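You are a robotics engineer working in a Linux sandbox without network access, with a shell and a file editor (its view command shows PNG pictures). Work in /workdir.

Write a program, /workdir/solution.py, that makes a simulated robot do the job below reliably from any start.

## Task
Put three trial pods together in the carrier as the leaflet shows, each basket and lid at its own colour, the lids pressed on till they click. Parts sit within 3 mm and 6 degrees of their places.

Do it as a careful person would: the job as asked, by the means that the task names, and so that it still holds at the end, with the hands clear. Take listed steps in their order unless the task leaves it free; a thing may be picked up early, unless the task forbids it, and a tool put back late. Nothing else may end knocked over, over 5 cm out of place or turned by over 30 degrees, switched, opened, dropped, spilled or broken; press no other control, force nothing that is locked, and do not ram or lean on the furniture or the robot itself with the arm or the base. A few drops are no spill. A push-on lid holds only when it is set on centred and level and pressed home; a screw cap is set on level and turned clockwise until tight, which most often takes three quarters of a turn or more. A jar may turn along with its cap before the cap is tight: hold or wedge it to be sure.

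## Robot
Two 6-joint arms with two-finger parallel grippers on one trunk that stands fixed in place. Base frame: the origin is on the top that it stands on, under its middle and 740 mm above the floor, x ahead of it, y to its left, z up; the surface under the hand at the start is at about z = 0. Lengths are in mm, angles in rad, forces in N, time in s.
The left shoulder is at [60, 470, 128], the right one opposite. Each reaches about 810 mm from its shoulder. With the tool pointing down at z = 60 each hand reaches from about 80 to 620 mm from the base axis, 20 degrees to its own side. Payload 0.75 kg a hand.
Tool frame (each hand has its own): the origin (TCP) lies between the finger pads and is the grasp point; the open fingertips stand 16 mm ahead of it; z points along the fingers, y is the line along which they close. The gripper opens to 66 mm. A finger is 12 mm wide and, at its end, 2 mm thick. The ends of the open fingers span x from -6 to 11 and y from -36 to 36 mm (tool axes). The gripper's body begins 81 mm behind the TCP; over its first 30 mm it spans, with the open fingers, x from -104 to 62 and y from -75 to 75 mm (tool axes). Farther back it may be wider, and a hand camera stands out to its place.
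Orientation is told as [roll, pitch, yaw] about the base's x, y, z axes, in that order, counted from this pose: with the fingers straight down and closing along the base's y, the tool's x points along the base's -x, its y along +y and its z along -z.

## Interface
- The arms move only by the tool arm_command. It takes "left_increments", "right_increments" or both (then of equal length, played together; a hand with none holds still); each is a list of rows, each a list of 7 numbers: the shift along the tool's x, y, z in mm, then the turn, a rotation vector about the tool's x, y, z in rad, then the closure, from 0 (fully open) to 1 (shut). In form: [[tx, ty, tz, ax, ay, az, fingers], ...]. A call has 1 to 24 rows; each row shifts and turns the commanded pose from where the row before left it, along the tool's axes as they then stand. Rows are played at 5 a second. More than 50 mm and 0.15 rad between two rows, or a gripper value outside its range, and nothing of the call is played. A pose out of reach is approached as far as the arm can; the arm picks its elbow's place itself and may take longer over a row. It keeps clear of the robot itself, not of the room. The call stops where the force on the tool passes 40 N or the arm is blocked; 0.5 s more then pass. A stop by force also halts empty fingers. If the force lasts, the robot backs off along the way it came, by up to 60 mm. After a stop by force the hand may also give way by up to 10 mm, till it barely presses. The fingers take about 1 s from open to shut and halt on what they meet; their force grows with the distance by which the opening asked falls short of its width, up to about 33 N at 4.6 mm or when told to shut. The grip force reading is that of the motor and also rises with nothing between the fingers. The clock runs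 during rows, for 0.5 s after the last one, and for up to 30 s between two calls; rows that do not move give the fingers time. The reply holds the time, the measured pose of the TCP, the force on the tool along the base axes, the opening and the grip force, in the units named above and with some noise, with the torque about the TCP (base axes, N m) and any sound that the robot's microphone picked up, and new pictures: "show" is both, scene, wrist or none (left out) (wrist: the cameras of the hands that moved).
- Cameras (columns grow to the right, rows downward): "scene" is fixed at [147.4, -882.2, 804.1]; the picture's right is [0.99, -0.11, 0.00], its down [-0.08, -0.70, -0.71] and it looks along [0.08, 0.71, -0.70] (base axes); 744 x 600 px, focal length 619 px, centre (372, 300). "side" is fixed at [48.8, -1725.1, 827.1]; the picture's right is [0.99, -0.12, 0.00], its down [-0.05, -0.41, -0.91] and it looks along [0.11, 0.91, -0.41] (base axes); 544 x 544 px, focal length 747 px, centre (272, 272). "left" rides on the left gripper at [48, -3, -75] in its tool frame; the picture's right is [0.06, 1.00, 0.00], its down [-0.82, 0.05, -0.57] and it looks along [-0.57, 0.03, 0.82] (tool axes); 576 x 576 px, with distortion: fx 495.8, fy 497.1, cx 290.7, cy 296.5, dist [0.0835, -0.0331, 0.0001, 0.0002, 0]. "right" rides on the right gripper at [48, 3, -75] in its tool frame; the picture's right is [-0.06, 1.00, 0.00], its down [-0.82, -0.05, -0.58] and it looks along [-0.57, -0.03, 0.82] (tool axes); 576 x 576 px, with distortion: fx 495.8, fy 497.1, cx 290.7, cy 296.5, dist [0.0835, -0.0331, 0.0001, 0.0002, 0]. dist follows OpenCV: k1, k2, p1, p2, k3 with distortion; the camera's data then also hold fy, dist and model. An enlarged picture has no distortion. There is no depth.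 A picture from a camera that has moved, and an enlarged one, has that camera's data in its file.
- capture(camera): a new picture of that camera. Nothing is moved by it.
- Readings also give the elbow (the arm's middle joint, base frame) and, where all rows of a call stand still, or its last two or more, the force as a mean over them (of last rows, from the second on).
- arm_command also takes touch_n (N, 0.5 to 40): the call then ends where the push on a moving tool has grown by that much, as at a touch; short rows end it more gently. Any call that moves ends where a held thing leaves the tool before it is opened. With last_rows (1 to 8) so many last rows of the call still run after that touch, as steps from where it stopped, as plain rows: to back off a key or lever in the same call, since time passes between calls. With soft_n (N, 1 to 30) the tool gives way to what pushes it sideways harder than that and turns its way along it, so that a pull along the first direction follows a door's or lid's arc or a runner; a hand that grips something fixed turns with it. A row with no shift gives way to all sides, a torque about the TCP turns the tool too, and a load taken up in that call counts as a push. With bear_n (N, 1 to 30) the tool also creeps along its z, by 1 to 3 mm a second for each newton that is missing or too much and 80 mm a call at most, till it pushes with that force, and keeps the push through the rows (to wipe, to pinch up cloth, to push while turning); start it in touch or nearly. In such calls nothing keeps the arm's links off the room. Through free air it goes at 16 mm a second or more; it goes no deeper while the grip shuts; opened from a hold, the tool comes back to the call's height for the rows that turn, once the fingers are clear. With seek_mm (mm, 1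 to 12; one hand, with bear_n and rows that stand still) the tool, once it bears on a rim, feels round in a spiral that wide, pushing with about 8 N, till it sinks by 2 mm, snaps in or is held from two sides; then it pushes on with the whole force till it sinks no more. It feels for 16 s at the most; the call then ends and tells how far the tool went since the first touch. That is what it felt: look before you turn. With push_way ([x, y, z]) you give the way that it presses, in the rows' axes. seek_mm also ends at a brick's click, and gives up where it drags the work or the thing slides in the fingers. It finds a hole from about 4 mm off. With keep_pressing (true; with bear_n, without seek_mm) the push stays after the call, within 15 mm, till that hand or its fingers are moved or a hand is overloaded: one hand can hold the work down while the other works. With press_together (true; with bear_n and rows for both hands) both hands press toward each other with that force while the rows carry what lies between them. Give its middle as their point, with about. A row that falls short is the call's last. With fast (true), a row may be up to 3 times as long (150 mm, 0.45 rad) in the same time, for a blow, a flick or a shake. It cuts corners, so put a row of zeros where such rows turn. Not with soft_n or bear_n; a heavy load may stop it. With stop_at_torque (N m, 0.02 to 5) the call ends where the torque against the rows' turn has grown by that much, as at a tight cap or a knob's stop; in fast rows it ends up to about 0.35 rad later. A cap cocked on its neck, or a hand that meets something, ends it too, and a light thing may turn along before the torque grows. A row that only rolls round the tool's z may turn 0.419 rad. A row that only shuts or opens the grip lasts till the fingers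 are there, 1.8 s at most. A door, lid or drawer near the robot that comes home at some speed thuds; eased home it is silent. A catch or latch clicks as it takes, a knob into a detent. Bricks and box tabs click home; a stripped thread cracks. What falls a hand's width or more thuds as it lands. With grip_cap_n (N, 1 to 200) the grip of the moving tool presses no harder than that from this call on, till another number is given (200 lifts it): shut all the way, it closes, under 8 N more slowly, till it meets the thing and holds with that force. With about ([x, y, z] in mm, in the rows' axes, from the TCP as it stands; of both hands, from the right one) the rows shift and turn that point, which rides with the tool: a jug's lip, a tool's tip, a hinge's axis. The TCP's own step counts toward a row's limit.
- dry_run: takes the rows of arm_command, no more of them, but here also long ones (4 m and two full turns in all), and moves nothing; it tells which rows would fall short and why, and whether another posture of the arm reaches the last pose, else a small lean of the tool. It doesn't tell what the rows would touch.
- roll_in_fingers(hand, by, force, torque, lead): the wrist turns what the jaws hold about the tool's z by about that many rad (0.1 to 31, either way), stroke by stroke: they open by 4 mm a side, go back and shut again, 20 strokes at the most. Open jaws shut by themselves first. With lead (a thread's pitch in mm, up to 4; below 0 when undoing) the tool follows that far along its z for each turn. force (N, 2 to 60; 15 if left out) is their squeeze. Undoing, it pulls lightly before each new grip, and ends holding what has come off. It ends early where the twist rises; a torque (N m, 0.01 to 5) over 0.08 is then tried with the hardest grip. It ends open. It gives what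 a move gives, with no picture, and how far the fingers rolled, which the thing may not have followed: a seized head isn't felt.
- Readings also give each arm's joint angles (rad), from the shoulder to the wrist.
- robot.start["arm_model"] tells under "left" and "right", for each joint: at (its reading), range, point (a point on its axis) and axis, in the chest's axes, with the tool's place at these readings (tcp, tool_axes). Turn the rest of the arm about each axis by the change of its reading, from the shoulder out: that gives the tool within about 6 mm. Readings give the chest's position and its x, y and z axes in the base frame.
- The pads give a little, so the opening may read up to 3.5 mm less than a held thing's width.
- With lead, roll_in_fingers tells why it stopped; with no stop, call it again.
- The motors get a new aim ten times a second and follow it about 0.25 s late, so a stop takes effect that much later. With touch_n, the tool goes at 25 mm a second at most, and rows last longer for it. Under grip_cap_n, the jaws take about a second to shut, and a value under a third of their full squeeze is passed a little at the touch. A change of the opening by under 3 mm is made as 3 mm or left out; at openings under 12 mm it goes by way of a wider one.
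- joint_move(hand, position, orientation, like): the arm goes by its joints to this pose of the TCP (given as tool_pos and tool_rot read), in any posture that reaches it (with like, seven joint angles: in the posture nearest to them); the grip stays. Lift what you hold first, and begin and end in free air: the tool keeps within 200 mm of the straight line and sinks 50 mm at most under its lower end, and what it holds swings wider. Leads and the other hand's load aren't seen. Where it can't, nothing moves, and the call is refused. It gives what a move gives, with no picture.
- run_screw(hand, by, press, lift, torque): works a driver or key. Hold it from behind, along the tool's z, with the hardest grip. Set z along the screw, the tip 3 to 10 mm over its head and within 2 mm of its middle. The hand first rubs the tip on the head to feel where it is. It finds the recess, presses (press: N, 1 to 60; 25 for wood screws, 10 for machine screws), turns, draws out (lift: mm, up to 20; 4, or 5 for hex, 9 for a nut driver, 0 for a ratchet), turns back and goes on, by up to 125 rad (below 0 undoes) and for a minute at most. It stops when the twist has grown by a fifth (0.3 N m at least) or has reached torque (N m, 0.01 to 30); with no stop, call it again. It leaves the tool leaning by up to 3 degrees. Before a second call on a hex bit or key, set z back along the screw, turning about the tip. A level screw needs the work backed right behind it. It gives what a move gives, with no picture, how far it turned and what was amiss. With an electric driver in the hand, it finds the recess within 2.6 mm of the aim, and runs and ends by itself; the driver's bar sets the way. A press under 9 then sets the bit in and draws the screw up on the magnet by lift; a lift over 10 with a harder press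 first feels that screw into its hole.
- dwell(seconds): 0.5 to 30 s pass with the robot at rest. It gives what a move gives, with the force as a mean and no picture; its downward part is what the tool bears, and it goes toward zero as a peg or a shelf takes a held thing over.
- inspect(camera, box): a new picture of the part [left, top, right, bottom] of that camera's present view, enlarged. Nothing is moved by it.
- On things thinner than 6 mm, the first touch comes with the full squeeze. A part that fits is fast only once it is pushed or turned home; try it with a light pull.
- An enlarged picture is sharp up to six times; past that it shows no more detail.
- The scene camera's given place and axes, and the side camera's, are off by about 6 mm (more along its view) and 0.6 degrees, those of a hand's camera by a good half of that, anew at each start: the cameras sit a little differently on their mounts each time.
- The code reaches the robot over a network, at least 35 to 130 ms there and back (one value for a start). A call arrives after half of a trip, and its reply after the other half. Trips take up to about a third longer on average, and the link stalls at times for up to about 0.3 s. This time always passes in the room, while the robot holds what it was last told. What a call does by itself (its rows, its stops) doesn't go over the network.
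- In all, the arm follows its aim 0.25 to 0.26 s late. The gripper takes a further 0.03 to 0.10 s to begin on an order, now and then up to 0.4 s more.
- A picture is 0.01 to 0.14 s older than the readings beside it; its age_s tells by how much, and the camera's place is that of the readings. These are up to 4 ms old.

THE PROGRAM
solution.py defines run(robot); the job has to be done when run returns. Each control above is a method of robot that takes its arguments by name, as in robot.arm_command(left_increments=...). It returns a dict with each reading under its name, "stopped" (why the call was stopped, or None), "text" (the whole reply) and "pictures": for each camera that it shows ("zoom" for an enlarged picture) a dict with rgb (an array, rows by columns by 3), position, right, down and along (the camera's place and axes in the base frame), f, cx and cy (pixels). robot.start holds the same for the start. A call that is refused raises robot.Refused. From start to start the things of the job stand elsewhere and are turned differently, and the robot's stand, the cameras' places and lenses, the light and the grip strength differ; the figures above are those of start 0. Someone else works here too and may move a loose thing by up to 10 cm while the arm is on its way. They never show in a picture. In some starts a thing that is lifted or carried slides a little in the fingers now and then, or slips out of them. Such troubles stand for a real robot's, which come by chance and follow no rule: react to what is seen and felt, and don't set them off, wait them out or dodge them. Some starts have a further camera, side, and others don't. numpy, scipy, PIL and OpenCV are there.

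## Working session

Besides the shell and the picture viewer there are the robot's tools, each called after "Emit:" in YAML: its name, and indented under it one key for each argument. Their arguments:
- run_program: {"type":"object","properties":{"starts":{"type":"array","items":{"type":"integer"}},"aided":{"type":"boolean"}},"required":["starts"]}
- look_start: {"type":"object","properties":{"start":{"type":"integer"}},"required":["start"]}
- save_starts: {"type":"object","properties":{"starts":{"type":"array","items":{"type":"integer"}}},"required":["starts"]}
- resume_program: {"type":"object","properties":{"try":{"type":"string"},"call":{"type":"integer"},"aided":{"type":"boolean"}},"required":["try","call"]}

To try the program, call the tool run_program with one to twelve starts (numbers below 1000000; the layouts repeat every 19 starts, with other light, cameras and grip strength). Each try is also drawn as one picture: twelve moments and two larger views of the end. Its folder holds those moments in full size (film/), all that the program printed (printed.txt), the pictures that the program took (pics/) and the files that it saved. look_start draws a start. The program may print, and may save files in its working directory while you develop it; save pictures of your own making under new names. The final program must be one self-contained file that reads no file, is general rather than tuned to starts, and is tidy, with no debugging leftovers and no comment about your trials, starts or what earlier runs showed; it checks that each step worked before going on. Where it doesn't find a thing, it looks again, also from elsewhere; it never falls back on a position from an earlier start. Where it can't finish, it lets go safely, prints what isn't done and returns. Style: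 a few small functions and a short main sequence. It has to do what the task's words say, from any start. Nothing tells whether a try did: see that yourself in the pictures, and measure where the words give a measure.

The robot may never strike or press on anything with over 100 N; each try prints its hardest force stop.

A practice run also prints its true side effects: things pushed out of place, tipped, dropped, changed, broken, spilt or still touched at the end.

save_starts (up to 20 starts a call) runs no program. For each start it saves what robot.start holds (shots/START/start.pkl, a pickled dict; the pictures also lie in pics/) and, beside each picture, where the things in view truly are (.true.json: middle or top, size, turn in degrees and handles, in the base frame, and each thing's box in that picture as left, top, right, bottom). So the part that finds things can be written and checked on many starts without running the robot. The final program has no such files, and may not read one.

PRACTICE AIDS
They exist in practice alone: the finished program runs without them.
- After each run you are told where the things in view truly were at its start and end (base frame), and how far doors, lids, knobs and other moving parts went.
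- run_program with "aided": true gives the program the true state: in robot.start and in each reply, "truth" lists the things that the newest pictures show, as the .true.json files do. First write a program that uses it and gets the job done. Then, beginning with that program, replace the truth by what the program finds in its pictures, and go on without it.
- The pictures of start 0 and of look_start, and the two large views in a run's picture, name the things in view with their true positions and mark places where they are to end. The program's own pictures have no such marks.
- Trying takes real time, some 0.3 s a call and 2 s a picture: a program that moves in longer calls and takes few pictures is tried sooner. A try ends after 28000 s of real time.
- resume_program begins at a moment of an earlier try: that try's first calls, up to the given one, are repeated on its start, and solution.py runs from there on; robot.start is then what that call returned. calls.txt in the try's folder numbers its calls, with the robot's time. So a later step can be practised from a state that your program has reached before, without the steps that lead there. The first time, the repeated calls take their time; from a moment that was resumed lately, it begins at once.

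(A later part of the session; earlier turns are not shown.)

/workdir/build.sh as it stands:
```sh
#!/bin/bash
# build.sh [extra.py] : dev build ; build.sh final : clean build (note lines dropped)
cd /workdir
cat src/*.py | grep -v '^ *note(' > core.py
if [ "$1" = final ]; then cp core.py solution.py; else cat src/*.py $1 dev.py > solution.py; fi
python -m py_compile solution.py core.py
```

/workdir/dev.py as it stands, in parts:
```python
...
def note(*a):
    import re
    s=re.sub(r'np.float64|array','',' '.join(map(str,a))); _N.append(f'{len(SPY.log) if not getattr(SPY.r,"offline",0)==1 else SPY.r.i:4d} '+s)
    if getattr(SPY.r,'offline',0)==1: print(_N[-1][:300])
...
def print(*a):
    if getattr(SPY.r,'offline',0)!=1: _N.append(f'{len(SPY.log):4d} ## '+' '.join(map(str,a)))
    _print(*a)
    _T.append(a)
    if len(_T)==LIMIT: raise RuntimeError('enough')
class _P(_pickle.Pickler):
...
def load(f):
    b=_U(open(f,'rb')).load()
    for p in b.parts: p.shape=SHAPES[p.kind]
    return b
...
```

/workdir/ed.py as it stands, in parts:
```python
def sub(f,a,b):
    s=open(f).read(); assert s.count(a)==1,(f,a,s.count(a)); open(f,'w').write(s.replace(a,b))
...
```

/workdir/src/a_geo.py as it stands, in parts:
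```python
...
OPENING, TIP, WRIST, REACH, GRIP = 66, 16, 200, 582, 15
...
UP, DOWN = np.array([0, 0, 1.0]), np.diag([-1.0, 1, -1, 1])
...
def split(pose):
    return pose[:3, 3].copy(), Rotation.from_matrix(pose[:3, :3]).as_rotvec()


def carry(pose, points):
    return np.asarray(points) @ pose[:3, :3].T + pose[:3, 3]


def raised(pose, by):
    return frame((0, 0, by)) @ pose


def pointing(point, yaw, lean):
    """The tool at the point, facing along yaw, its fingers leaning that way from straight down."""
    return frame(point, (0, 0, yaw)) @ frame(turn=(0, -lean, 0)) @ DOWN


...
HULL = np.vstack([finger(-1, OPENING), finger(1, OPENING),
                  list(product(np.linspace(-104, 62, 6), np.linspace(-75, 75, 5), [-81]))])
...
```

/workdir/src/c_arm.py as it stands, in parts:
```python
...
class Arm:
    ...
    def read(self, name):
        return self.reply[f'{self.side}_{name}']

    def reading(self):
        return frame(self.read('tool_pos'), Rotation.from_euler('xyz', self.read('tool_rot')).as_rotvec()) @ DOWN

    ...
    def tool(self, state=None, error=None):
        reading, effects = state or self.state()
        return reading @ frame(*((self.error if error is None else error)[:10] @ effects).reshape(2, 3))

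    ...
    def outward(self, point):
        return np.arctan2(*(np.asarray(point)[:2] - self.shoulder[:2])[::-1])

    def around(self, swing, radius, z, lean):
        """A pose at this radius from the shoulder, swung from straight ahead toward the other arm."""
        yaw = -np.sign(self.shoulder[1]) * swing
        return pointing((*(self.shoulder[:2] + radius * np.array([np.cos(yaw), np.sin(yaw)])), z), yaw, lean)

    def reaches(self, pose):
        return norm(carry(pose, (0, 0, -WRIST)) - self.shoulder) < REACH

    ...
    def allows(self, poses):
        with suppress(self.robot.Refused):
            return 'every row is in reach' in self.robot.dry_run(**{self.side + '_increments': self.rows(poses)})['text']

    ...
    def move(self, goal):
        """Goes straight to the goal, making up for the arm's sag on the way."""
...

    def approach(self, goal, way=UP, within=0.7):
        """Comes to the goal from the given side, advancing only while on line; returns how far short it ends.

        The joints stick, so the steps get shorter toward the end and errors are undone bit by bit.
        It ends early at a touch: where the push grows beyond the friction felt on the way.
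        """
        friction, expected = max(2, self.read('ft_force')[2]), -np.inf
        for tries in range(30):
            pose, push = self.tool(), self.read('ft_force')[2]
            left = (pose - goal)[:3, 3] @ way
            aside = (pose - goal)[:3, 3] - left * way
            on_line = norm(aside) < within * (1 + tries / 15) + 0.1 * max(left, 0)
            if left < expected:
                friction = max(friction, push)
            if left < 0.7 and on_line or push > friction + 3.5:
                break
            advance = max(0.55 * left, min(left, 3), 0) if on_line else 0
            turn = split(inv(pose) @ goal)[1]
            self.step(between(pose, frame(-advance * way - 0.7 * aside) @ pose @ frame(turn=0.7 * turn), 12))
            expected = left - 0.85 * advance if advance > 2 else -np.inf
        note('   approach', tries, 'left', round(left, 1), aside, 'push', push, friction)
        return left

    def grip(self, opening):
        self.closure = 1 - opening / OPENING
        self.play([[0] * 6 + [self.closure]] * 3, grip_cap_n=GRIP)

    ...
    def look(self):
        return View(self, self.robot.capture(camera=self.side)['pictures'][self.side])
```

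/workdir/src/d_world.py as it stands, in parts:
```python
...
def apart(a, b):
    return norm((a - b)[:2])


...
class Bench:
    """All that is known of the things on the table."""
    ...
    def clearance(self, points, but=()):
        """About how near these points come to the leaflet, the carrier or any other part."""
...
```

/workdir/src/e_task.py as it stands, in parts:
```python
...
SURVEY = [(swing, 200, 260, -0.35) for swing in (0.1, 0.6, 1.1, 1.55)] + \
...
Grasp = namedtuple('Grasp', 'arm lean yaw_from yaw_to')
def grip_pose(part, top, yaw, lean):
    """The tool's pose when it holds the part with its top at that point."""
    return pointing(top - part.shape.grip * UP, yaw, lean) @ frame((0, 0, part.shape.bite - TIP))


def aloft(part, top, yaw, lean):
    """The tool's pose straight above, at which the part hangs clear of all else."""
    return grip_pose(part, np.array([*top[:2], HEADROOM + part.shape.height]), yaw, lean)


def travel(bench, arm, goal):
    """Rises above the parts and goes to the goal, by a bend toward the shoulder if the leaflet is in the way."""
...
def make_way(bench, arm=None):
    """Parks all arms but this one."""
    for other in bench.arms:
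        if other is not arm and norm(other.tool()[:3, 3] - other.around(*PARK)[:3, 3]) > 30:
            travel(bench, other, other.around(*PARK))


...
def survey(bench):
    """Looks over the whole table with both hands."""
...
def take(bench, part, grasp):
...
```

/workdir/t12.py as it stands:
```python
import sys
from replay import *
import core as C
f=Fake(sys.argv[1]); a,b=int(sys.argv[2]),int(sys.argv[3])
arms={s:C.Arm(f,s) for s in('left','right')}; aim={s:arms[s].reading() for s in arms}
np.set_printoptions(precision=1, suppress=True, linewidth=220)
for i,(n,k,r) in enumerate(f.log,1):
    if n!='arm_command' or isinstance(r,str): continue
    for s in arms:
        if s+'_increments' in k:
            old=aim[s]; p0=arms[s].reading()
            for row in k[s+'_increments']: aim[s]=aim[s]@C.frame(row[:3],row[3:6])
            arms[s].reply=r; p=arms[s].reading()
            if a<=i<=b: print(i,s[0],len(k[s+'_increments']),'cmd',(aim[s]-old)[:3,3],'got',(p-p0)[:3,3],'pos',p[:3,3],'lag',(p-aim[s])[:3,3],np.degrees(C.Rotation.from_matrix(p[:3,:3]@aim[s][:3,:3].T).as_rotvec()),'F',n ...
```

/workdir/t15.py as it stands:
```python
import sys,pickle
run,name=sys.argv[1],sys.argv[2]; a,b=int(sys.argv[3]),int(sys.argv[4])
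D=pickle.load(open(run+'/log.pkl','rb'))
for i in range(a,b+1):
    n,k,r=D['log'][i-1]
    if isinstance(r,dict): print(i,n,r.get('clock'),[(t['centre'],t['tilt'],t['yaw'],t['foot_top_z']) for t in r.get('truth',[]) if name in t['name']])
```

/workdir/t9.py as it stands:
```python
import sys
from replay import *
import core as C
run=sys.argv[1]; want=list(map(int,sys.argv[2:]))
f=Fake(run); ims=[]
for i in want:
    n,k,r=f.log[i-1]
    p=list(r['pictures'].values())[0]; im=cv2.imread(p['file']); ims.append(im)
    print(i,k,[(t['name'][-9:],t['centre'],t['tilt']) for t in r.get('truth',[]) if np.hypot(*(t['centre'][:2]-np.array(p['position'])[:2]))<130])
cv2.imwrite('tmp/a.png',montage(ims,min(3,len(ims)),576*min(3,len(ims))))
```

```bash
cd /workdir && sed -n '180,196p' runs/022_start213/calls.txt; wc -l runs/022_start213/calls.txt; python - <<'E'
import pickle
L=pickle.load(open('runs/022_start213/log.pkl','rb'))['log']
print(len(L),[(i,n,r.get('clock')) for i,(n,k,r) in enumerate(L,1) if 184<=i<=196])
print(L[191][1])
print([i for i,(n,k,r) in enumerate(L,1) if n=='capture' and 196<i<300])
E
python t15.py runs/022_start213 'blue filter' 189 194;python t15.py runs/022_start213 'brown filter' 274 279; python t12.py runs/022_start213 190 193;  python t12.py runs/022_start213 275 278; grep search runs/022_start213/notes.txt | head -5
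```

```text
180 248.4 s dry_run
181 250.8 s arm_command
182 252.9 s arm_command
183 254.5 s arm_command
184 254.5 s capture
185 256.2 s arm_command
186 256.3 s capture
187 258.0 s arm_command
188 259.3 s arm_command
189 260.7 s arm_command
190 262.1 s arm_command
191 264.4 s arm_command
192 266.5 s arm_command
193 268.0 s arm_command
194 268.2 s dry_run
195 268.3 s dry_run
196 269.6 s arm_command
433 runs/022_start213/calls.txt
433 [(184, 'capture', None), (185, 'arm_command', 256.2), (186, 'capture', None), (187, 'arm_command', 258.0), (188, 'arm_command', 259.3), (189, 'arm_command', 260.7), (190, 'arm_command', 262.1), (191, 'arm_command', 264.4), (192, 'arm_command', 266.5), (193, 'arm_command', 268.0), (194, 'dry_run', None), (195, 'dry_run', None), (196, 'arm_command', 269.6)]
{'right_increments': [[0.25484124321840795, 0.19867937173918904, -25.22269756780264, 0.0004095251829787973, -0.00017839753156686594, -0.0001178557043328656, 1.0], [0.250318775064585, 0.1883799411488951, -25.222822055661993, 0.0004095251829787986, -0.0001783975315668689, -0.00011785570433287353, 1.0], [0.24579749903170978, 0.1780799276781977, -25.222941518834887, 0.0004095251829787983, -0.00017839753156686502, -0.00011785570433288772, 1.0], [0.2412774160846709, 0.16777933352520336, -25.223055957295827, 0.00040952518297879796, -0.00017839753156686654, -0.00011785570433290903, 1.0], [0, 0, 0, 0, 0, 0, 1.0], [0, 0, 0, 0, 0, 0, 1.0], [0, 0, 0, 0, 0, 0, 1.0]], 'show': 'none'}
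[198, 200, 202, 205, 208, 210, 213, 218, 224, 229, 234, 236, 240, 243, 245, 247, 250, 253, 256, 264, 269, 271, 283, 286, 289, 291, 294, 297]
189 arm_command 260.7 [([126.0, -242.0, 21.0], 0, -176.0, [0.0, 41.0])]
190 arm_command 262.1 [([126.0, -242.0, 21.0], 0, -176.0, [0.0, 41.0])]
191 arm_command 264.4 [([127.0, -242.0, 21.0], 0, -177.0, [0.0, 41.0])]
192 arm_command 266.5 [([75.0, -346.0, 21.0], 180, 135.0, [0.0, 41.0])]
193 arm_command 268.0 [([75.0, -346.0, 21.0], 180, 135.0, [0.0, 41.0])]
194 dry_run None [([75.0, -346.0, 21.0], 180, 135.0, [0.0, 41.0])]
274 arm_command 393.6 [([362.0, -410.0, 21.0], 0, -163.0, [0.0, 41.0])]
275 arm_command 394.9 [([362.0, -410.0, 21.0], 0, -163.0, [0.0, 41.0])]
276 arm_command 397.3 [([362.0, -409.0, 20.0], 0, -162.0, [0.0, 41.0])]
277 arm_command 399.6 [([292.0, -462.0, 21.0], 180, 96.0, [0.0, 41.0])]
278 arm_command 401.4 [([292.0, -462.0, 21.0], 180, 96.0, [0.0, 41.0])]
279 dry_run None [([292.0, -462.0, 21.0], 180, 96.0, [0.0, 41.0])]
190 r 4 cmd [ 0.4 -0.2 -2.1] got [ 0.1  0.3 -2.4] pos [ 127.9 -241.1   42.9] lag [2.  2.9 3.3] [ 0.4 -0.9 -0.1] F [-0.4  1.3  1.5] 65.6  
191 r 3 cmd [0. 0. 0.] got [ 1.2 -1.  -0.6] pos [ 129.1 -242.1   42.3] lag [3.2 1.9 2.7] [ 0.4 -0.8 -0.1] F [0.2 0.9 3.1] 45.8  
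192 r 7 cmd [  0.7   1.2 100.9] got [-0.7 -3.4 93.8] pos [ 128.4 -245.5  136.1] lag [ 1.8 -2.7 -4.3] [-0.7 -0.3  0.1] F [-0.6  0.5 -2.3] 30.2 stopped in row 7 (right hand): the held thing left the tool; the commanded pose is now the measured one thud
193 r 3 cmd [0. 0. 0.] got [0.1 0.  0. ] pos [ 128.5 -245.5  136.1] lag [ 1.9 -2.7 -4.3] [-0.7 -0.3  0.1] F [ 1.  -0.3 -0.3] 66.0  
275 r 4 cmd [-0.3 -0.3 -2.4] got [-0.1  0.1 -2.1] pos [ 366.2 -409.2   43.7] lag [ 2.6 -0.7  0.6] [ 0.1 -0.3 -0.4] F [ 0.6 -0.6  2.1] 66.0  
276 r 3 cmd [0. 0. 0.] got [-0.9  0.2 -1.3] pos [ 365.3 -409.    42.4] lag [ 1.7 -0.5 -0.7] [-0.  -0.1  0.2] F [ 1.5 -0.1  5.7] 46.0  
277 r 7 cmd [  0.7  -0.8 101. ] got [-2.  -1.1 94.1] pos [ 363.3 -410.1  136.5] lag [-1.  -0.8 -7.6] [-0.4  1.  -0.1] F [ 0.9  0.4 -1.8] 21.6 stopped in row 7 (right hand): the held thing left the tool; the commanded pose is now the measured one 
278 r 3 cmd [0. 0. 0.] got [ 0.5 -0.1  0.1] pos [ 363.8 -410.2  136.6] lag [-0.5 -0.9 -7.5] [-0.3  0.8 -0.2] F [-1.3  0.4  0.8] 66.0  
 200   search right [ 150.4 -291.8] []
 202   search right [  63.9 -270. ] []
 205   search right [ 224.8 -357.1] []
 208   search right [127.7 -75.8] []
 210   search right [ 258.7 -123. ] []
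```

```bash
cd /workdir && python t9.py runs/022_start213 186 198 200 202 283 286 >/dev/null; cat > solution.py <<'E'
def run(robot):
    r=robot.start
    for i in range(14):
        r=robot.arm_command(right_increments=[[0.1,0.1,-10 if i<10 else 0,0,0,0,1.0]],show='none')
        print(r['clock'],r['right_tool_pos'],r['right_gripper_width'],r['right_gripper_force'],[(t['centre'],t['tilt']) for t in r['truth'] if 'blue filter' in t['name']],r['stopped'])
        if r['stopped']: break
E
```

```text
(no output)
```

View /workdir/tmp/a.png

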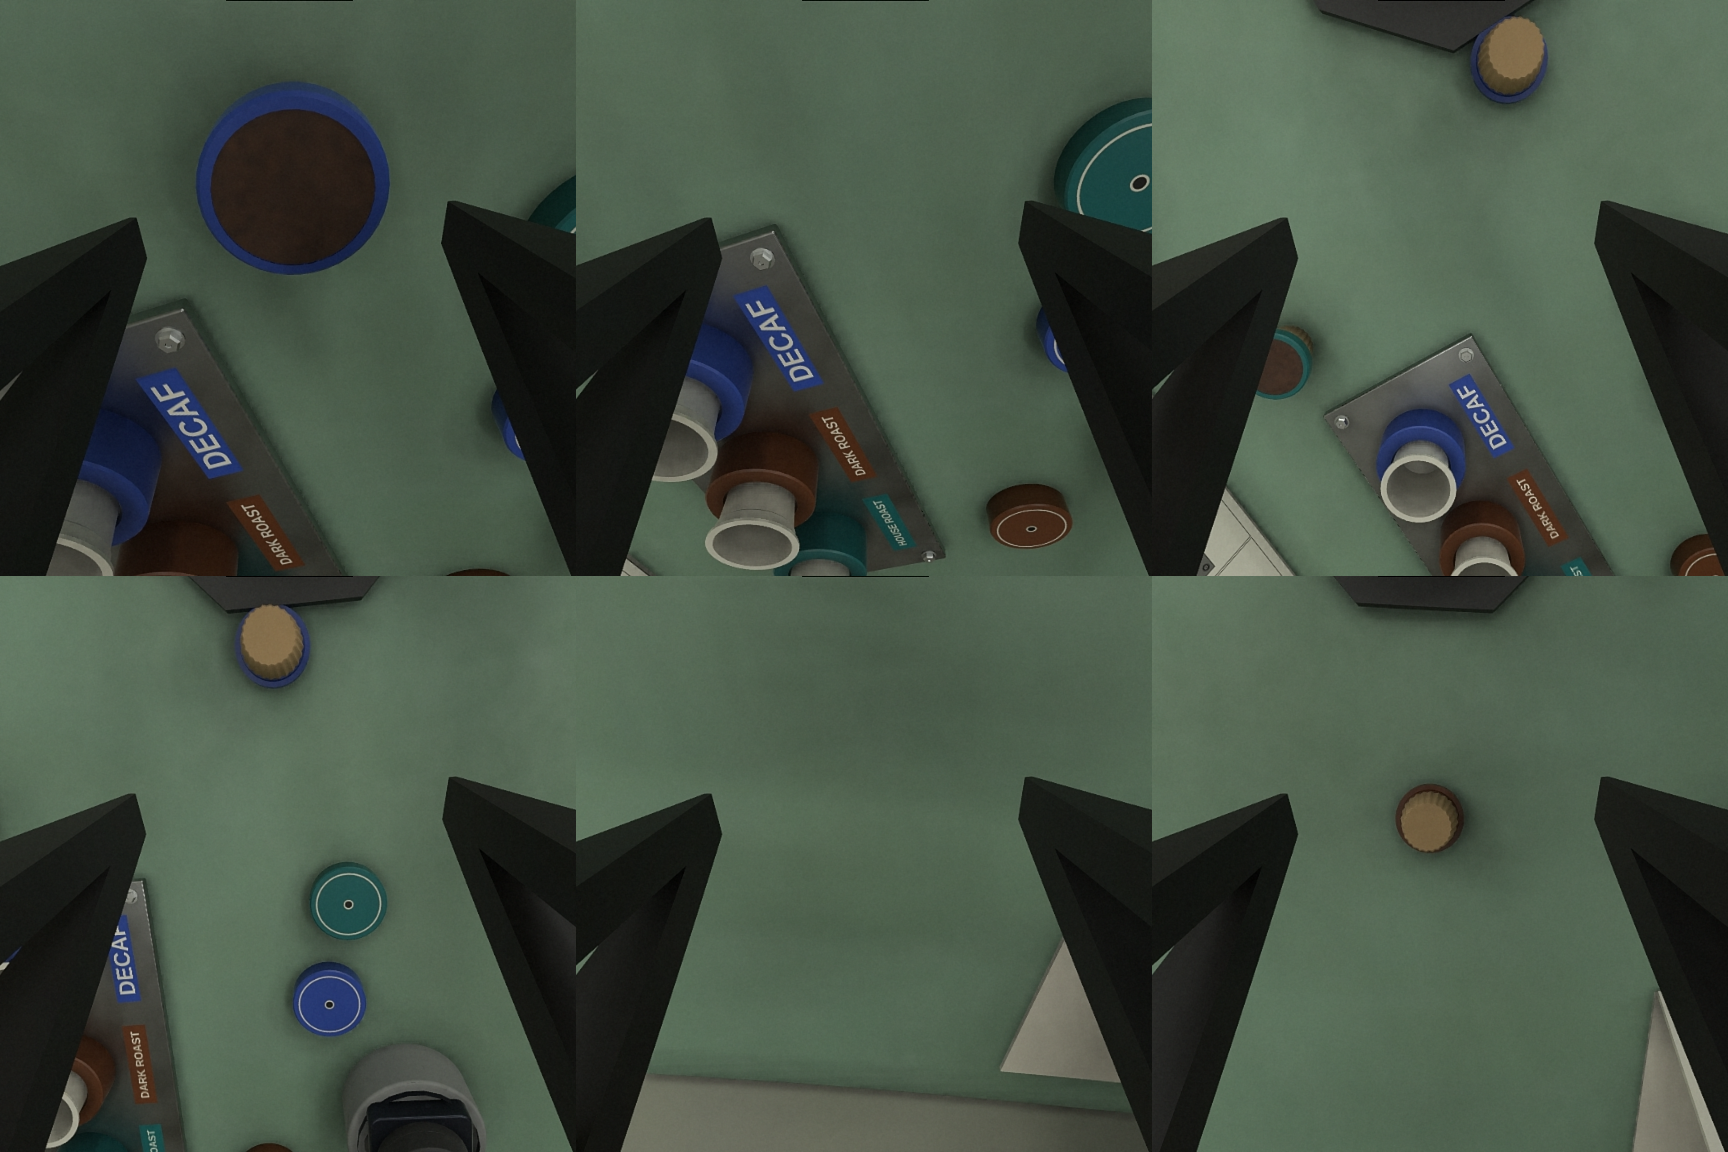

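Emit:
resume_program:
  try: "022_start213"
  call: 191
  aided: true

```text
start 213: the program ran to its end; ended at 276 s after 14 calls; force stops 0; side effects: trial basket decaf is still touched; picture: runs/023_start213/film.png
truly, at the start (base frame, mm): empty pod cup middle [177.0, 159.0, 22.0], turned 147.0 degrees; teal filter basket middle [304.0, -257.0, 21.0], turned 75.0 degrees; empty pod cup middle [337.0, -55.0, 22.0], turned 141.0 degrees; brown filter basket middle [362.0, -410.0, 21.0], turned -163.0 degrees; empty pod cup middle [285.0, 230.0, 22.0], turned 62.0 degrees; blue filter basket middle [126.0, -242.0, 21.0], turned -176.0 degrees; teal pod lid middle [37.0, -173.0, 8.0], turned 80.0 degrees; brown pod lid middle [116.0, 64.0, 8.0], turned -17.0 degrees; blue pod lid middle [55.0, -96.0, 8.0], turned 5.0 degrees; pod leaflet middle [508.0, -74.0, 133.0], turned -89.0 degrees
truly, at the end (base frame, mm): empty pod cup middle [260.0, -50.0, 36.0], turned 147.0 degrees; teal filter basket middle [304.0, -257.0, 21.0], turned 75.0 degrees; empty pod cup middle [260.0, -140.0, 36.0], turned -166.0 degrees; brown filter basket middle [362.0, -410.0, 21.0], turned -163.0 degrees; empty pod cup middle [260.0, 40.0, 36.0], turned 42.0 degrees; blue filter basket middle [125.0, -247.0, 115.0], turned -179.0 degrees; teal pod lid middle [37.0, -173.0, 8.0], turned 80.0 degrees; brown pod lid middle [116.0, 64.0, 8.0], turned -17.0 degrees; blue pod lid middle [55.0, -96.0, 8.0], turned 5.0 degrees; pod leaflet middle [508.0, -74.0, 133.0], turned -89.0 degrees
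265.1 [127.1, -246.9, 45.8] 45.8 12.9 [([125.0, -247.0, 24.0], 1)] None
265.9 [126.5, -247.8, 55.7] 45.8 12.8 [([124.0, -248.0, 34.0], 1)] None
266.7 [126.7, -247.1, 65.0] 45.8 12.5 [([124.0, -248.0, 43.0], 1)] None
267.4 [126.8, -246.5, 75.5] 45.8 13.0 [([124.0, -247.0, 54.0], 1)] None
268.2 [126.8, -246.5, 84.4] 45.8 12.9 [([124.0, -247.0, 63.0], 1)] None
268.9 [127.0, -245.5, 94.9] 45.8 12.9 [([125.0, -246.0, 74.0], 1)] None
269.7 [126.8, -247.0, 105.6] 45.8 13.1 [([124.0, -248.0, 84.0], 1)] None
270.4 [126.5, -245.9, 115.0] 45.8 13.4 [([124.0, -247.0, 94.0], 1)] None
271.2 [126.5, -246.0, 125.6] 45.8 13.1 [([124.0, -247.0, 104.0], 1)] None
272.4 [127.4, -245.9, 135.9] 45.2 15.4 [([125.0, -247.0, 115.0], 1)] None
273.2 [127.5, -245.8, 136.1] 45.2 15.9 [([125.0, -247.0, 115.0], 1)] None
274.0 [127.6, -245.7, 136.2] 45.2 16.1 [([125.0, -247.0, 115.0], 1)] None
274.7 [127.6, -245.6, 136.4] 45.2 16.0 [([125.0, -247.0, 115.0], 1)] None
275.5 [127.6, -245.5, 136.5] 45.2 16.0 [([125.0, -247.0, 115.0], 1)] None
```

```bash
cd /workdir && cp -r src old/src_v3 && python - <<'E'
from ed import *
A,B,Cc,D,T='src/a_geo.py','src/b_vis.py','src/c_arm.py','src/d_world.py','src/e_task.py'
sub(Cc,"""    def approach(self, goal""","""    def swing(self, goal):
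        \"\"\"Goes to the goal by the joints, which lets the wrist bend the other way; tells whether it could.\"\"\"
        shift, turn = split(goal @ inv(self.tool()) @ self.reading() @ DOWN)
        try:
            self.reply = self.robot.joint_move(hand=self.side, position=shift.tolist(),
                                               orientation=Rotation.from_rotvec(turn).as_euler('xyz').tolist(),
                                               like=[*self.read('joint angles')[:4], 0, 0, 0])
        except self.robot.Refused:
            return False
        self.move(goal)
        return True

    def approach(self, goal""")
E
cat > x_drop.py <<'E'

def scatter(bench, rng):
    for part in [p for p in bench.parts if p.kind!='socket']:
        top=part.top(); arm=min(bench.arms,key=lambda a:apart(a.shoulder,top)); yaw=arm.outward(top)
        make_way(bench,arm)
        leans=[l for l in ((-0.5,-0.25,0,0.2,0.35) if rng.random()<0.6 else (0,0.2,0.35)) if arm.reaches(aloft(part,top,yaw,l)) and bench.clearance(carry(grip_pose(part,top,yaw,l),HULL),[part])>10 and arm.allows([aloft(part,top,yaw,l),grip_pose(part,top,yaw,l)])]
        if not leans: continue
        try:
            take(bench,part,Grasp(arm,leans[0],yaw,yaw))
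            up=raised(arm.tool(),50); arm.move(up)
            for lean in (1.5,1.2,0.9):
                if arm.swing(pointing((*top[:2],135),yaw,lean)): break
            note('drop',part,leans[0],lean,arm.read('joint angles'))
            arm.grip(OPENING)
            arm.move(raised(arm.tool(),50))
            note('back',arm.swing(up),arm.read('joint angles'))
            bench.parts.remove(part)
        except Trouble as t:
            note('trouble',t); arm.grip(OPENING)
def _main(robot):
    bench=Bench(robot); survey(bench)
    scatter(bench,np.random.default_rng(1))
    for arm in bench.arms:
        make_way(bench,arm)
        for station in SURVEY:
            travel(bench,arm,arm.around(*station)); arm.look()
    make_way(bench)
    _P(open(f'ck_{len(SPY.log)}.pkl','wb')).dump(bench); note('ck end')
    for t in bench.arms[1].reply.get('truth',[]): note(t)
run=_main
E
./build.sh x_drop.py
```

```text
(no output)
```

Emit:
run_program:
  starts: [301,302,303,305]
  aided: true

```text
start 301: the program ran to its end; ended at 451 s after 324 calls; force stops 0; side effects: none; picture: runs/024_start301/film.png
truly, at the start (base frame, mm): empty pod cup middle [115.0, 52.0, 22.0], turned 43.0 degrees; teal filter basket middle [503.0, -218.0, 21.0], turned 157.0 degrees; empty pod cup middle [447.0, 232.0, 22.0], turned -41.0 degrees; brown filter basket middle [452.0, -291.0, 21.0], turned 177.0 degrees; empty pod cup middle [353.0, 243.0, 22.0], turned 137.0 degrees; blue filter basket middle [322.0, -188.0, 21.0], turned 68.0 degrees; teal pod lid middle [303.0, -281.0, 8.0], turned 163.0 degrees; brown pod lid middle [272.0, -34.0, 8.0], turned -97.0 degrees; blue pod lid middle [164.0, -70.0, 8.0], turned 58.0 degrees; pod leaflet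 middle [672.0, -65.0, 133.0], turned -89.0 degrees
truly, at the end (base frame, mm): empty pod cup middle [26.0, 208.0, 21.0], turned -8.0 degrees; teal filter basket middle [443.0, -251.0, 21.0], turned 133.0 degrees; empty pod cup middle [469.0, 198.0, 22.0], turned -56.0 degrees; brown filter basket middle [448.0, -300.0, 21.0], turned -166.0 degrees; empty pod cup middle [307.0, 117.0, 21.0], turned 145.0 degrees; blue filter basket middle [232.0, -268.0, 20.0], turned 102.0 degrees; teal pod lid middle [395.0, -227.0, 8.0], turned 44.0 degrees; brown pod lid middle [296.0, 14.0, 8.0], turned -97.0 degrees; blue pod lid middle [152.0, -117.0, 8.0], turned -89.0 degrees

start 302: the program ran to its end; ended at 358 s after 271 calls; force stops 0; side effects: none; picture: runs/024_start302/film.png
truly, at the start (base frame, mm): empty pod cup middle [232.0, 175.0, 22.0], turned 178.0 degrees; teal filter basket middle [471.0, -341.0, 21.0], turned -115.0 degrees; empty pod cup middle [167.0, 294.0, 22.0], turned -42.0 degrees; brown filter basket middle [348.0, -384.0, 21.0], turned -156.0 degrees; empty pod cup middle [368.0, 146.0, 22.0], turned -119.0 degrees; blue filter basket middle [325.0, -299.0, 21.0], turned 30.0 degrees; teal pod lid middle [105.0, -184.0, 8.0], turned 58.0 degrees; brown pod lid middle [166.0, -38.0, 8.0], turned 171.0 degrees; blue pod lid middle [205.0, -135.0, 8.0], turned 42.0 degrees; pod leaflet middle [556.0, -54.0, 133.0], turned -95.0 degrees
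truly, at the end (base frame, mm): empty pod cup middle [316.0, 124.0, 21.0], turned -126.0 degrees; teal filter basket middle [387.0, -368.0, 21.0], turned -26.0 degrees; empty pod cup middle [172.0, 340.0, 21.0], turned 124.0 degrees; brown filter basket middle [240.0, -417.0, 21.0], turned -152.0 degrees; empty pod cup middle [372.0, 147.0, 22.0], turned -122.0 degrees; blue filter basket middle [409.0, -294.0, 21.0], turned 31.0 degrees; teal pod lid middle [97.0, -238.0, 8.0], turned -76.0 degrees; brown pod lid middle [171.0, -23.0, 28.0], turned 166.0 degrees; blue pod lid middle [205.0, -135.0, 8.0], turned 42.0 degrees

start 303: the program ran to its end; ended at 458 s after 318 calls; force stops 0; side effects: none; picture: runs/024_start303/film.png
truly, at the start (base frame, mm): empty pod cup middle [362.0, -88.0, 22.0], turned -15.0 degrees; teal filter basket middle [358.0, -253.0, 21.0], turned -127.0 degrees; empty pod cup middle [391.0, 214.0, 22.0], turned -3.0 degrees; brown filter basket middle [416.0, -355.0, 21.0], turned -171.0 degrees; empty pod cup middle [351.0, 107.0, 22.0], turned -135.0 degrees; blue filter basket middle [130.0, -342.0, 21.0], turned -89.0 degrees; teal pod lid middle [80.0, -235.0, 8.0], turned -57.0 degrees; brown pod lid middle [113.0, 33.0, 8.0], turned 159.0 degrees; blue pod lid middle [78.0, -140.0, 8.0], turned 146.0 degrees; pod leaflet middle [512.0, -89.0, 133.0], turned -90.0 degrees
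truly, at the end (base frame, mm): empty pod cup middle [352.0, -106.0, 21.0], turned -74.0 degrees; teal filter basket middle [326.0, -281.0, 21.0], turned 31.0 degrees; empty pod cup middle [413.0, 193.0, 21.0], turned 42.0 degrees; brown filter basket middle [359.0, -390.0, 21.0], turned 41.0 degrees; empty pod cup middle [277.0, 175.0, 21.0], turned -105.0 degrees; blue filter basket middle [124.0, -350.0, 21.0], turned -88.0 degrees; teal pod lid middle [84.0, -282.0, 8.0], turned 45.0 degrees; brown pod lid middle [107.0, 76.0, 8.0], turned -140.0 degrees; blue pod lid middle [80.0, -126.0, 28.0], turned 175.0 degrees

start 305: the program ran to its end; ended at 453 s after 321 calls; force stops 0; side effects: none; picture: runs/024_start305/film.png
truly, at the start (base frame, mm): empty pod cup middle [239.0, 222.0, 22.0], turned 174.0 degrees; teal filter basket middle [411.0, -319.0, 21.0], turned 152.0 degrees; empty pod cup middle [376.0, 228.0, 22.0], turned 161.0 degrees; brown filter basket middle [304.0, -319.0, 21.0], turned 20.0 degrees; empty pod cup middle [410.0, 105.0, 22.0], turned -154.0 degrees; blue filter basket middle [158.0, -338.0, 21.0], turned -88.0 degrees; teal pod lid middle [117.0, -221.0, 8.0], turned 126.0 degrees; brown pod lid middle [131.0, 97.0, 8.0], turned 35.0 degrees; blue pod lid middle [112.0, -67.0, 8.0], turned 55.0 degrees; pod leaflet middle [568.0, -55.0, 133.0], turned -89.0 degrees
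truly, at the end (base frame, mm): empty pod cup middle [309.0, 83.0, 21.0], turned 41.0 degrees; teal filter basket middle [350.0, -347.0, 21.0], turned 60.0 degrees; empty pod cup middle [377.0, 229.0, 22.0], turned 161.0 degrees; brown filter basket middle [304.0, -319.0, 21.0], turned 20.0 degrees; empty pod cup middle [75.0, 118.0, 21.0], turned 74.0 degrees; blue filter basket middle [157.0, -335.0, 21.0], turned 24.0 degrees; teal pod lid middle [176.0, -109.0, 8.0], turned -172.0 degrees; brown pod lid middle [124.0, 147.0, 8.0], turned 32.0 degrees; blue pod lid middle [108.0, -118.0, 8.0], turned -63.0 degrees
```

```bash
cd /workdir; for s in 301 302 303 305; do echo == $s; grep -E "drop|trouble|back F|ck end|centre" runs/024_start$s/notes.txt | cut -c1-150 | sed "s/'size'.*'yaw'/yaw/"; done | head -90; grep back runs/024_start301/notes.txt | head -3
```

```text
== 301
  67 drop blue basket -0.5 0.9 [0.833, -0.237, 0.0, 2.416, -0.145, 0.08, 0.122]
  93 drop empty cup 0 0.9 [0.688, -0.293, 0.0, 2.461, -0.276, 0.094, 0.234]
 122 drop empty cup -0.5 0.9 [1.461, -0.124, 0.0, 2.299, -0.367, 0.091, 0.318]
 148 drop empty cup 0 0.9 [0.574, -0.023, 0.0, 2.18, -0.173, 0.094, 0.127]
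 180 drop blue lid -0.5 0.9 [1.321, -0.154, 0.0, 2.335, -0.127, 0.073, 0.091]
 204 drop teal basket 0.2 1.5 [0.527, 0.278, 0.0, 2.25, -0.03, -0.869, -0.005]
 228 drop teal lid 0 0.9 [0.675, -0.531, 0.0, 2.649, -0.099, 0.14, 0.068]
 262 drop brown lid -0.25 0.9 [1.122, 0.061, 0.0, 2.077, -0.03, 0.119, -0.005]
 280 trouble the fingers do not get round the brown basket
 324 ck end
 324 {'name': 'empty pod cup', 'centre': [26.0, 208.0, 21.0], yaw: -8.0, 'tilt': 81, 'foot_top_z': [-13.0, 55.0]}
 324 {'name': 'teal filter basket', 'centre': [443.0, -251.0, 21.0], yaw: 133.0, 'tilt': 180, 'foot_top_z': [0.0, 41.0]}
 324 {'name': 'empty pod cup', 'centre': [469.0, 198.0, 22.0], yaw: -56.0, 'tilt': 0, 'foot_top_z': [0.0, 45.0]}
 324 {'name': 'brown filter basket', 'centre': [448.0, -300.0, 21.0], yaw: -166.0, 'tilt': 0, 'foot_top_z': [0.0, 41.0]}
 324 {'name': 'empty pod cup', 'centre': [307.0, 117.0, 21.0], yaw: 145.0, 'tilt': 81, 'foot_top_z': [-13.0, 55.0]}
 324 {'name': 'blue filter basket', 'centre': [232.0, -268.0, 20.0], yaw: 102.0, 'tilt': 76, 'foot_top_z': [-15.0, 56.0]
 324 {'name': 'teal pod lid', 'centre': [395.0, -227.0, 8.0], yaw: 44.0, 'tilt': 180, 'foot_top_z': [0.0, 16.0]}
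 324 {'name': 'brown pod lid', 'centre': [296.0, 14.0, 8.0], yaw: -97.0, 'tilt': 0, 'foot_top_z': [0.0, 16.0]}
 324 {'name': 'blue pod lid', 'centre': [152.0, -117.0, 8.0], yaw: -89.0, 'tilt': 180, 'foot_top_z': [0.0, 16.0]}
== 302
  55 trouble the blue basket is not where it was
  78 drop empty cup 0 1.2 [0.862, -1.351, 0.0, 3.061, 0.639, 0.258, -0.586]
 104 drop empty cup -0.5 0.9 [1.012, -0.414, 0.0, 2.574, 0.325, 0.073, -0.246]
 120 trouble the fingers do not get round the empty cup
 148 drop brown lid -0.5 1.2 [1.33, -0.01, 0.0, 2.412, 0.014, -0.464, 0.056]
 170 drop teal basket 0.35 1.5 [0.304, 0.136, 0.0, 2.548, -0.003, -1.035, 0.079]
 199 drop teal lid -0.5 0.9 [1.405, -0.621, 0.0, 2.707, 0.073, 0.157, -0.002]
 227 drop brown basket -0.5 0.9 [0.29, -0.574, 0.0, 2.683, -0.014, 0.129, 0.094]
 271 ck end
 271 {'name': 'empty pod cup', 'centre': [316.0, 124.0, 21.0], yaw: -126.0, 'tilt': 81, 'foot_top_z': [-13.0, 55.0]}
 271 {'name': 'teal filter basket', 'centre': [387.0, -368.0, 21.0], yaw: -26.0, 'tilt': 180, 'foot_top_z': [0.0, 41.0]}
 271 {'name': 'empty pod cup', 'centre': [172.0, 340.0, 21.0], yaw: 124.0, 'tilt': 81, 'foot_top_z': [-13.0, 55.0]}
 271 {'name': 'brown filter basket', 'centre': [240.0, -417.0, 21.0], yaw: -152.0, 'tilt': 0, 'foot_top_z': [0.0, 41.0]}
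 271 {'name': 'empty pod cup', 'centre': [372.0, 147.0, 22.0], yaw: -122.0, 'tilt': 0, 'foot_top_z': [0.0, 45.0]}
 271 {'name': 'blue filter basket', 'centre': [409.0, -294.0, 21.0], yaw: 31.0, 'tilt': 0, 'foot_top_z': [0.0, 41.0]}
 271 {'name': 'teal pod lid', 'centre': [97.0, -238.0, 8.0], yaw: -76.0, 'tilt': 180, 'foot_top_z': [0.0, 16.0]}
 271 {'name': 'brown pod lid', 'centre': [171.0, -23.0, 28.0], yaw: 166.0, 'tilt': 90, 'foot_top_z': [-6.0, 61.0]}
 271 {'name': 'blue pod lid', 'centre': [205.0, -135.0, 8.0], yaw: 42.0, 'tilt': 0, 'foot_top_z': [0.0, 16.0]}
== 303
  67 drop blue basket -0.5 0.9 [1.0, -1.548, 0.0, 2.901, 0.019, 0.93, -0.01]
  90 drop teal lid 0 1.2 [1.447, -1.007, 0.0, 3.023, 0.019, -0.033, -0.003]
 116 drop empty cup 0 1.5 [0.656, 0.115, 0.0, 2.578, 0.012, -1.016, -0.073]
 143 drop empty cup 0.2 1.5 [0.888, 0.239, 0.0, 2.339, 0.01, -0.892, 0.009]
 170 drop empty cup 0.2 1.5 [0.888, 0.211, 0.0, 2.414, 0.002, -0.953, -0.07]
 200 drop blue lid -0.5 1.2 [1.491, -0.412, 0.0, 2.791, 0.009, -0.401, 0.007]
 229 drop brown lid 0 1.5 [1.438, 0.152, 0.0, 2.515, 0.003, -0.995, -0.066]
 253 drop teal basket 0.2 1.5 [0.618, 0.005, 0.0, 2.752, 0.012, -1.059, 0.01]
 273 drop brown basket 0.35 1.5 [0.304, 0.014, 0.0, 2.728, 0.007, -1.045, 0.014]
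 318 ck end
 318 {'name': 'empty pod cup', 'centre': [352.0, -106.0, 21.0], yaw: -74.0, 'tilt': 81, 'foot_top_z': [-16.0, 59.0]}
 318 {'name': 'teal filter basket', 'centre': [326.0, -281.0, 21.0], yaw: 31.0, 'tilt': 180, 'foot_top_z': [0.0, 41.0]}
 318 {'name': 'empty pod cup', 'centre': [413.0, 193.0, 21.0], yaw: 42.0, 'tilt': 81, 'foot_top_z': [-18.0, 60.0]}
 318 {'name': 'brown filter basket', 'centre': [359.0, -390.0, 21.0], yaw: 41.0, 'tilt': 180, 'foot_top_z': [0.0, 41.0]}
 318 {'name': 'empty pod cup', 'centre': [277.0, 175.0, 21.0], yaw: -105.0, 'tilt': 81, 'foot_top_z': [-18.0, 60.0]}
 318 {'name': 'blue filter basket', 'centre': [124.0, -350.0, 21.0], yaw: -88.0, 'tilt': 0, 'foot_top_z': [0.0, 41.0]}
 318 {'name': 'teal pod lid', 'centre': [84.0, -282.0, 8.0], yaw: 45.0, 'tilt': 180, 'foot_top_z': [0.0, 16.0]}
 318 {'name': 'brown pod lid', 'centre': [107.0, 76.0, 8.0], yaw: -140.0, 'tilt': 180, 'foot_top_z': [0.0, 16.0]}
 318 {'name': 'blue pod lid', 'centre': [80.0, -126.0, 28.0], yaw: 175.0, 'tilt': 90, 'foot_top_z': [-11.0, 66.0]}
== 305
  68 drop blue basket -0.5 0.9 [0.827, -1.457, 0.0, 2.897, 0.134, 0.784, -0.201]
  91 drop teal basket 0 1.2 [0.398, -0.222, 0.0, 2.632, 0.021, -0.483, -0.052]
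 119 drop empty cup -0.5 1.2 [0.944, -0.513, 0.0, 2.852, -0.031, -0.386, 0.08]
 142 drop empty cup 0.2 1.5 [0.808, 0.267, 0.0, 2.274, -0.017, -0.887, 0.07]
 174 drop blue lid -0.5 0.9 [1.421, -0.187, 0.0, 2.375, 0.333, 0.037, -0.361]
 199 trouble the fingers do not get round the empty cup
 224 drop teal lid 0 0.9 [1.332, -0.822, 0.0, 2.793, 0.077, 0.257, -0.119]
 255 drop brown lid -0.5 0.9 [1.388, -0.269, 0.0, 2.447, -0.147, 0.061, 0.195]
 277 trouble the fingers do not get round the brown basket
 321 ck end
 321 {'name': 'empty pod cup', 'centre': [309.0, 83.0, 21.0], yaw: 41.0, 'tilt': 81, 'foot_top_z': [-13.0, 55.0]}
 321 {'name': 'teal filter basket', 'centre': [350.0, -347.0, 21.0], yaw: 60.0, 'tilt': 180, 'foot_top_z': [0.0, 41.0]}
 321 {'name': 'empty pod cup', 'centre': [377.0, 229.0, 22.0], yaw: 161.0, 'tilt': 0, 'foot_top_z': [0.0, 45.0]}
 321 {'name': 'brown filter basket', 'centre': [304.0, -319.0, 21.0], yaw: 20.0, 'tilt': 0, 'foot_top_z': [0.0, 41.0]}
 321 {'name': 'empty pod cup', 'centre': [75.0, 118.0, 21.0], yaw: 74.0, 'tilt': 81, 'foot_top_z': [-13.0, 55.0]}
 321 {'name': 'blue filter basket', 'centre': [157.0, -335.0, 21.0], yaw: 24.0, 'tilt': 180, 'foot_top_z': [0.0, 41.0]}
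 321 {'name': 'teal pod lid', 'centre': [176.0, -109.0, 8.0], yaw: -172.0, 'tilt': 180, 'foot_top_z': [0.0, 16.0]}
 321 {'name': 'brown pod lid', 'centre': [124.0, 147.0, 8.0], yaw: 32.0, 'tilt': 180, 'foot_top_z': [0.0, 16.0]}
 321 {'name': 'blue pod lid', 'centre': [108.0, -118.0, 8.0], yaw: -63.0, 'tilt': 180, 'foot_top_z': [0.0, 16.0]}
  71 back True [0.822, 0.483, 0.0, 1.112, -0.035, 2.077, -0.023]
  97 back True [0.674, 0.086, 0.0, 1.613, -0.044, 1.496, -0.021]
 126 back True [1.447, 0.661, 0.0, 0.836, -0.052, 2.19, -0.012]
```

```bash
cd /workdir && grep -B3 "do not get" runs/024_start30*/notes.txt | cut -c1-170; python t12.py runs/024_start305 193 200 | cut -c1-200; python t12.py runs/024_start302 113 121 | cut -c1-200; python - <<'E'
import pickle
L=pickle.load(open('runs/024_start301/log.pkl','rb'))['log']
for i,(n,k,r) in enumerate(L,1):
    if n=='joint_move' and i<100: print(i,k['position'],r[:300] if isinstance(r,str) else (r['clock'],r['stopped'],r[k['hand']+'_tool_pos'],r['text'].splitlines()[-1]))
E
```

```text
runs/024_start301/notes.txt- 275   look brown basket 70 (([ 450.7, -298.7,   41. ]), (41.9), ([0.3, 0.1]), (0.9))
runs/024_start301/notes.txt- 277   look brown basket 30 (([ 450.4, -298.5,   41. ]), (42.0), ([-0.1,  0.2]), (1.0))
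runs/024_start301/notes.txt- 280    approach 3 left 15.9 [-1.6 -1.3  1.1] push 12.6 2
runs/024_start301/notes.txt: 280 trouble the fingers do not get round the brown basket
--
runs/024_start302/notes.txt- 114   look empty cup 70 (([369.5, 149.5,  45. ]), (43.9), ([0.2, 0.1]), (1.0))
runs/024_start302/notes.txt- 116   look empty cup 30 (([369.2, 149.5,  45. ]), (43.9), ([ 0.2, -0. ]), (0.99))
runs/024_start302/notes.txt- 120    approach 4 left 3.9 [2.  0.9 0. ] push 5.8 2.1
runs/024_start302/notes.txt: 120 trouble the fingers do not get round the empty cup
--
runs/024_start305/notes.txt- 190   look empty cup 70 (([376.3, 226.1,  45. ]), (44.6), ([ 0.2, -0.2]), (1.0))
runs/024_start305/notes.txt- 192   look empty cup 30 (([376.1, 226. ,  45. ]), (44.8), ([ 0. , -0.2]), (0.99))
runs/024_start305/notes.txt- 199    approach 7 left 8.0 [ 0.9  0.6 -0.2] push 7.7 2
runs/024_start305/notes.txt: 199 trouble the fingers do not get round the empty cup
--
runs/024_start305/notes.txt- 271   look brown basket 70 (([ 301.4, -321.5,   41. ]), (42.1), ([0.2, 0.4]), (1.0))
runs/024_start305/notes.txt- 273   look brown basket 30 (([ 301.6, -321.4,   41. ]), (41.9), ([-0.2, -0.2]), (1.0))
runs/024_start305/notes.txt- 277    approach 4 left 6.8 [-0.   0.4 -0.1] push 13.4 8.8
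runs/024_start305/notes.txt: 277 trouble the fingers do not get round the brown basket
193 l 4 cmd [-2.3  2.7  1.3] got [-2.6  1.9  0.3] pos [388.7 217.8  62. ] lag [-77.   99.2 -59.2] [ 6.4  5.6 -0.1] F [ 5.6 -3.4 -0.2] 65.6  
194 l 5 cmd [ -4.2   3.8 -10.6] got [-1.8  5.7 -1.9] pos [386.9 223.5  60.1] lag [-74.6 101.1 -50.5] [5.8 4.8 0.3] F [ 5.5 -2.1  4.5] 65.3  
195 l 4 cmd [-3.4  0.2 -9.2] got [-7.4 -2.4 -5.7] pos [379.5 221.1  54.4] lag [-78.6  98.5 -47. ] [ 5.4  4.4 -0.1] F [ 0.9 -0.8  1.7] 65.6  
196 l 4 cmd [ 2.9  1.4 -0.7] got [-0.2  1.1 -2.6] pos [379.3 222.2  51.8] lag [-81.7  98.2 -48.9] [ 5.3  4.6 -0.5] F [-4.2  3.8  0.9] 65.6  
197 l 4 cmd [ 2.2  1.2 -0.5] got [ 0.7  0.1 -0.2] pos [380.  222.3  51.6] lag [-83.2  97.1 -48.6] [ 5.4  4.7 -0.8] F [-5.2  4.   1.8] 65.6  
198 l 4 cmd [ 1.8  1.1 -0.3] got [1.8 1.3 0.3] pos [381.8 223.6  51.9] lag [-83.2  97.2 -48. ] [ 5.4  4.8 -0.8] F [-3.4  1.5  1.7] 65.6  
199 l 4 cmd [-0.8  1.  -4.5] got [ 1.6  0.9 -0.9] pos [383.4 224.5  51. ] lag [-80.8  97.1 -44.4] [ 5.2  4.8 -0.9] F [ 0.7 -0.8  7.7] 65.6  
200 l 3 cmd [0. 0. 0.] got [ 0.1  0.2 -0.1] pos [383.5 224.7  50.9] lag [-80.7  97.3 -44.5] [ 5.1  4.9 -0.8] F [ 1.3 -0.6  6.7] 65.6  
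113 l 5 cmd [  3.8  -1.  -34.3] got [  1.3   0.  -30.7] pos [368.8 141.2 121.6] lag [-67.6  86.4 -61.2] [ 3.5  3.8 -1.4] F [-0.9  0.1  1.4] 65.8  
115 l 5 cmd [  6.1   0.1 -43.7] got [  2.9   1.9 -42.9] pos [371.7 143.1  78.7] lag [-70.8  88.2 -60.4] [ 3.6  4.  -1.5] F [-0.2  0.2  0.7] 65.8  
117 l 5 cmd [  1.7  -0.5 -17. ] got [  0.3   1.  -19. ] pos [372.  144.1  59.7] lag [-72.2  89.7 -62.4] [ 3.6  4.  -1.4] F [-0.1  0.6  2.1] 65.8  
118 l 4 cmd [ 0.9 -0.5 -6.6] got [ 2.2 -0.1 -5.4] pos [374.2 144.   54.3] lag [-70.9  90.2 -61.2] [ 3.4  3.7 -1.3] F [ 1.3 -0.9  2.5] 65.5  
119 l 4 cmd [-0.8 -0.3 -3.8] got [ 0.6  0.7 -2.4] pos [374.8 144.7  51.9] lag [-69.4  91.2 -59.8] [ 3.2  3.3 -1.2] F [ 2.4 -1.   5.6] 65.5  
120 l 4 cmd [-1.4 -0.6 -0.1] got [ 0.   0.2 -0.4] pos [374.8 144.9  51.5] lag [-68.   91.9 -60.1] [ 2.8  3.  -1.2] F [ 2.7 -2.1  5.8] 65.5  
121 l 3 cmd [0. 0. 0.] got [-0.2  0.4 -0.5] pos [374.6 145.3  51. ] lag [-68.2  92.3 -60.6] [ 2.9  3.  -1. ] F [ 2.7 -1.   5.7] 65.5  
64 [327.745674623468, -187.98545505146174, 136.34866693105744] it found no way there; nothing moved
65 [327.98645831175696, -187.72846979417793, 135.98144641394418] it found no way there; nothing moved
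66 [328.1422886858129, -187.5621540895971, 135.52655621166733] (100.3, None, [328.8, -189.5, 127.0], 'chest axes: [[1.0, 0.0, 0.0], [0.0, 1.0, 0.0], [0.0, 0.0, 1.0]]')
70 [327.39000221363085, -184.9237319098757, 189.9188130148442] (108.4, None, [326.4, -185.1, 184.8], 'chest axes: [[1.0, 0.0, 0.0], [0.0, 1.0, 0.0], [0.0, 0.0, 1.0]]')
90 [355.5017573164222, 245.95973095350212, 137.51225512346912] it found no way there; nothing moved
91 [356.1021931539186, 245.4945963861801, 137.5131903492659] it found no way there; nothing moved
92 [356.6760299080819, 245.05006710645853, 137.2896297660749] (137.8, None, [356.9, 247.3, 129.5], 'chest axes: [[1.0, 0.0, 0.0], [0.0, 1.0, 0.0], [0.0, 0.0, 1.0]]')
96 [351.8606264939818, 238.20446743182094, 183.86063941430697] (144.6, None, [349.5, 239.4, 178.1], 'chest axes: [[1.0, 0.0, 0.0], [0.0, 1.0, 0.0], [0.0, 0.0, 1.0]]')
```

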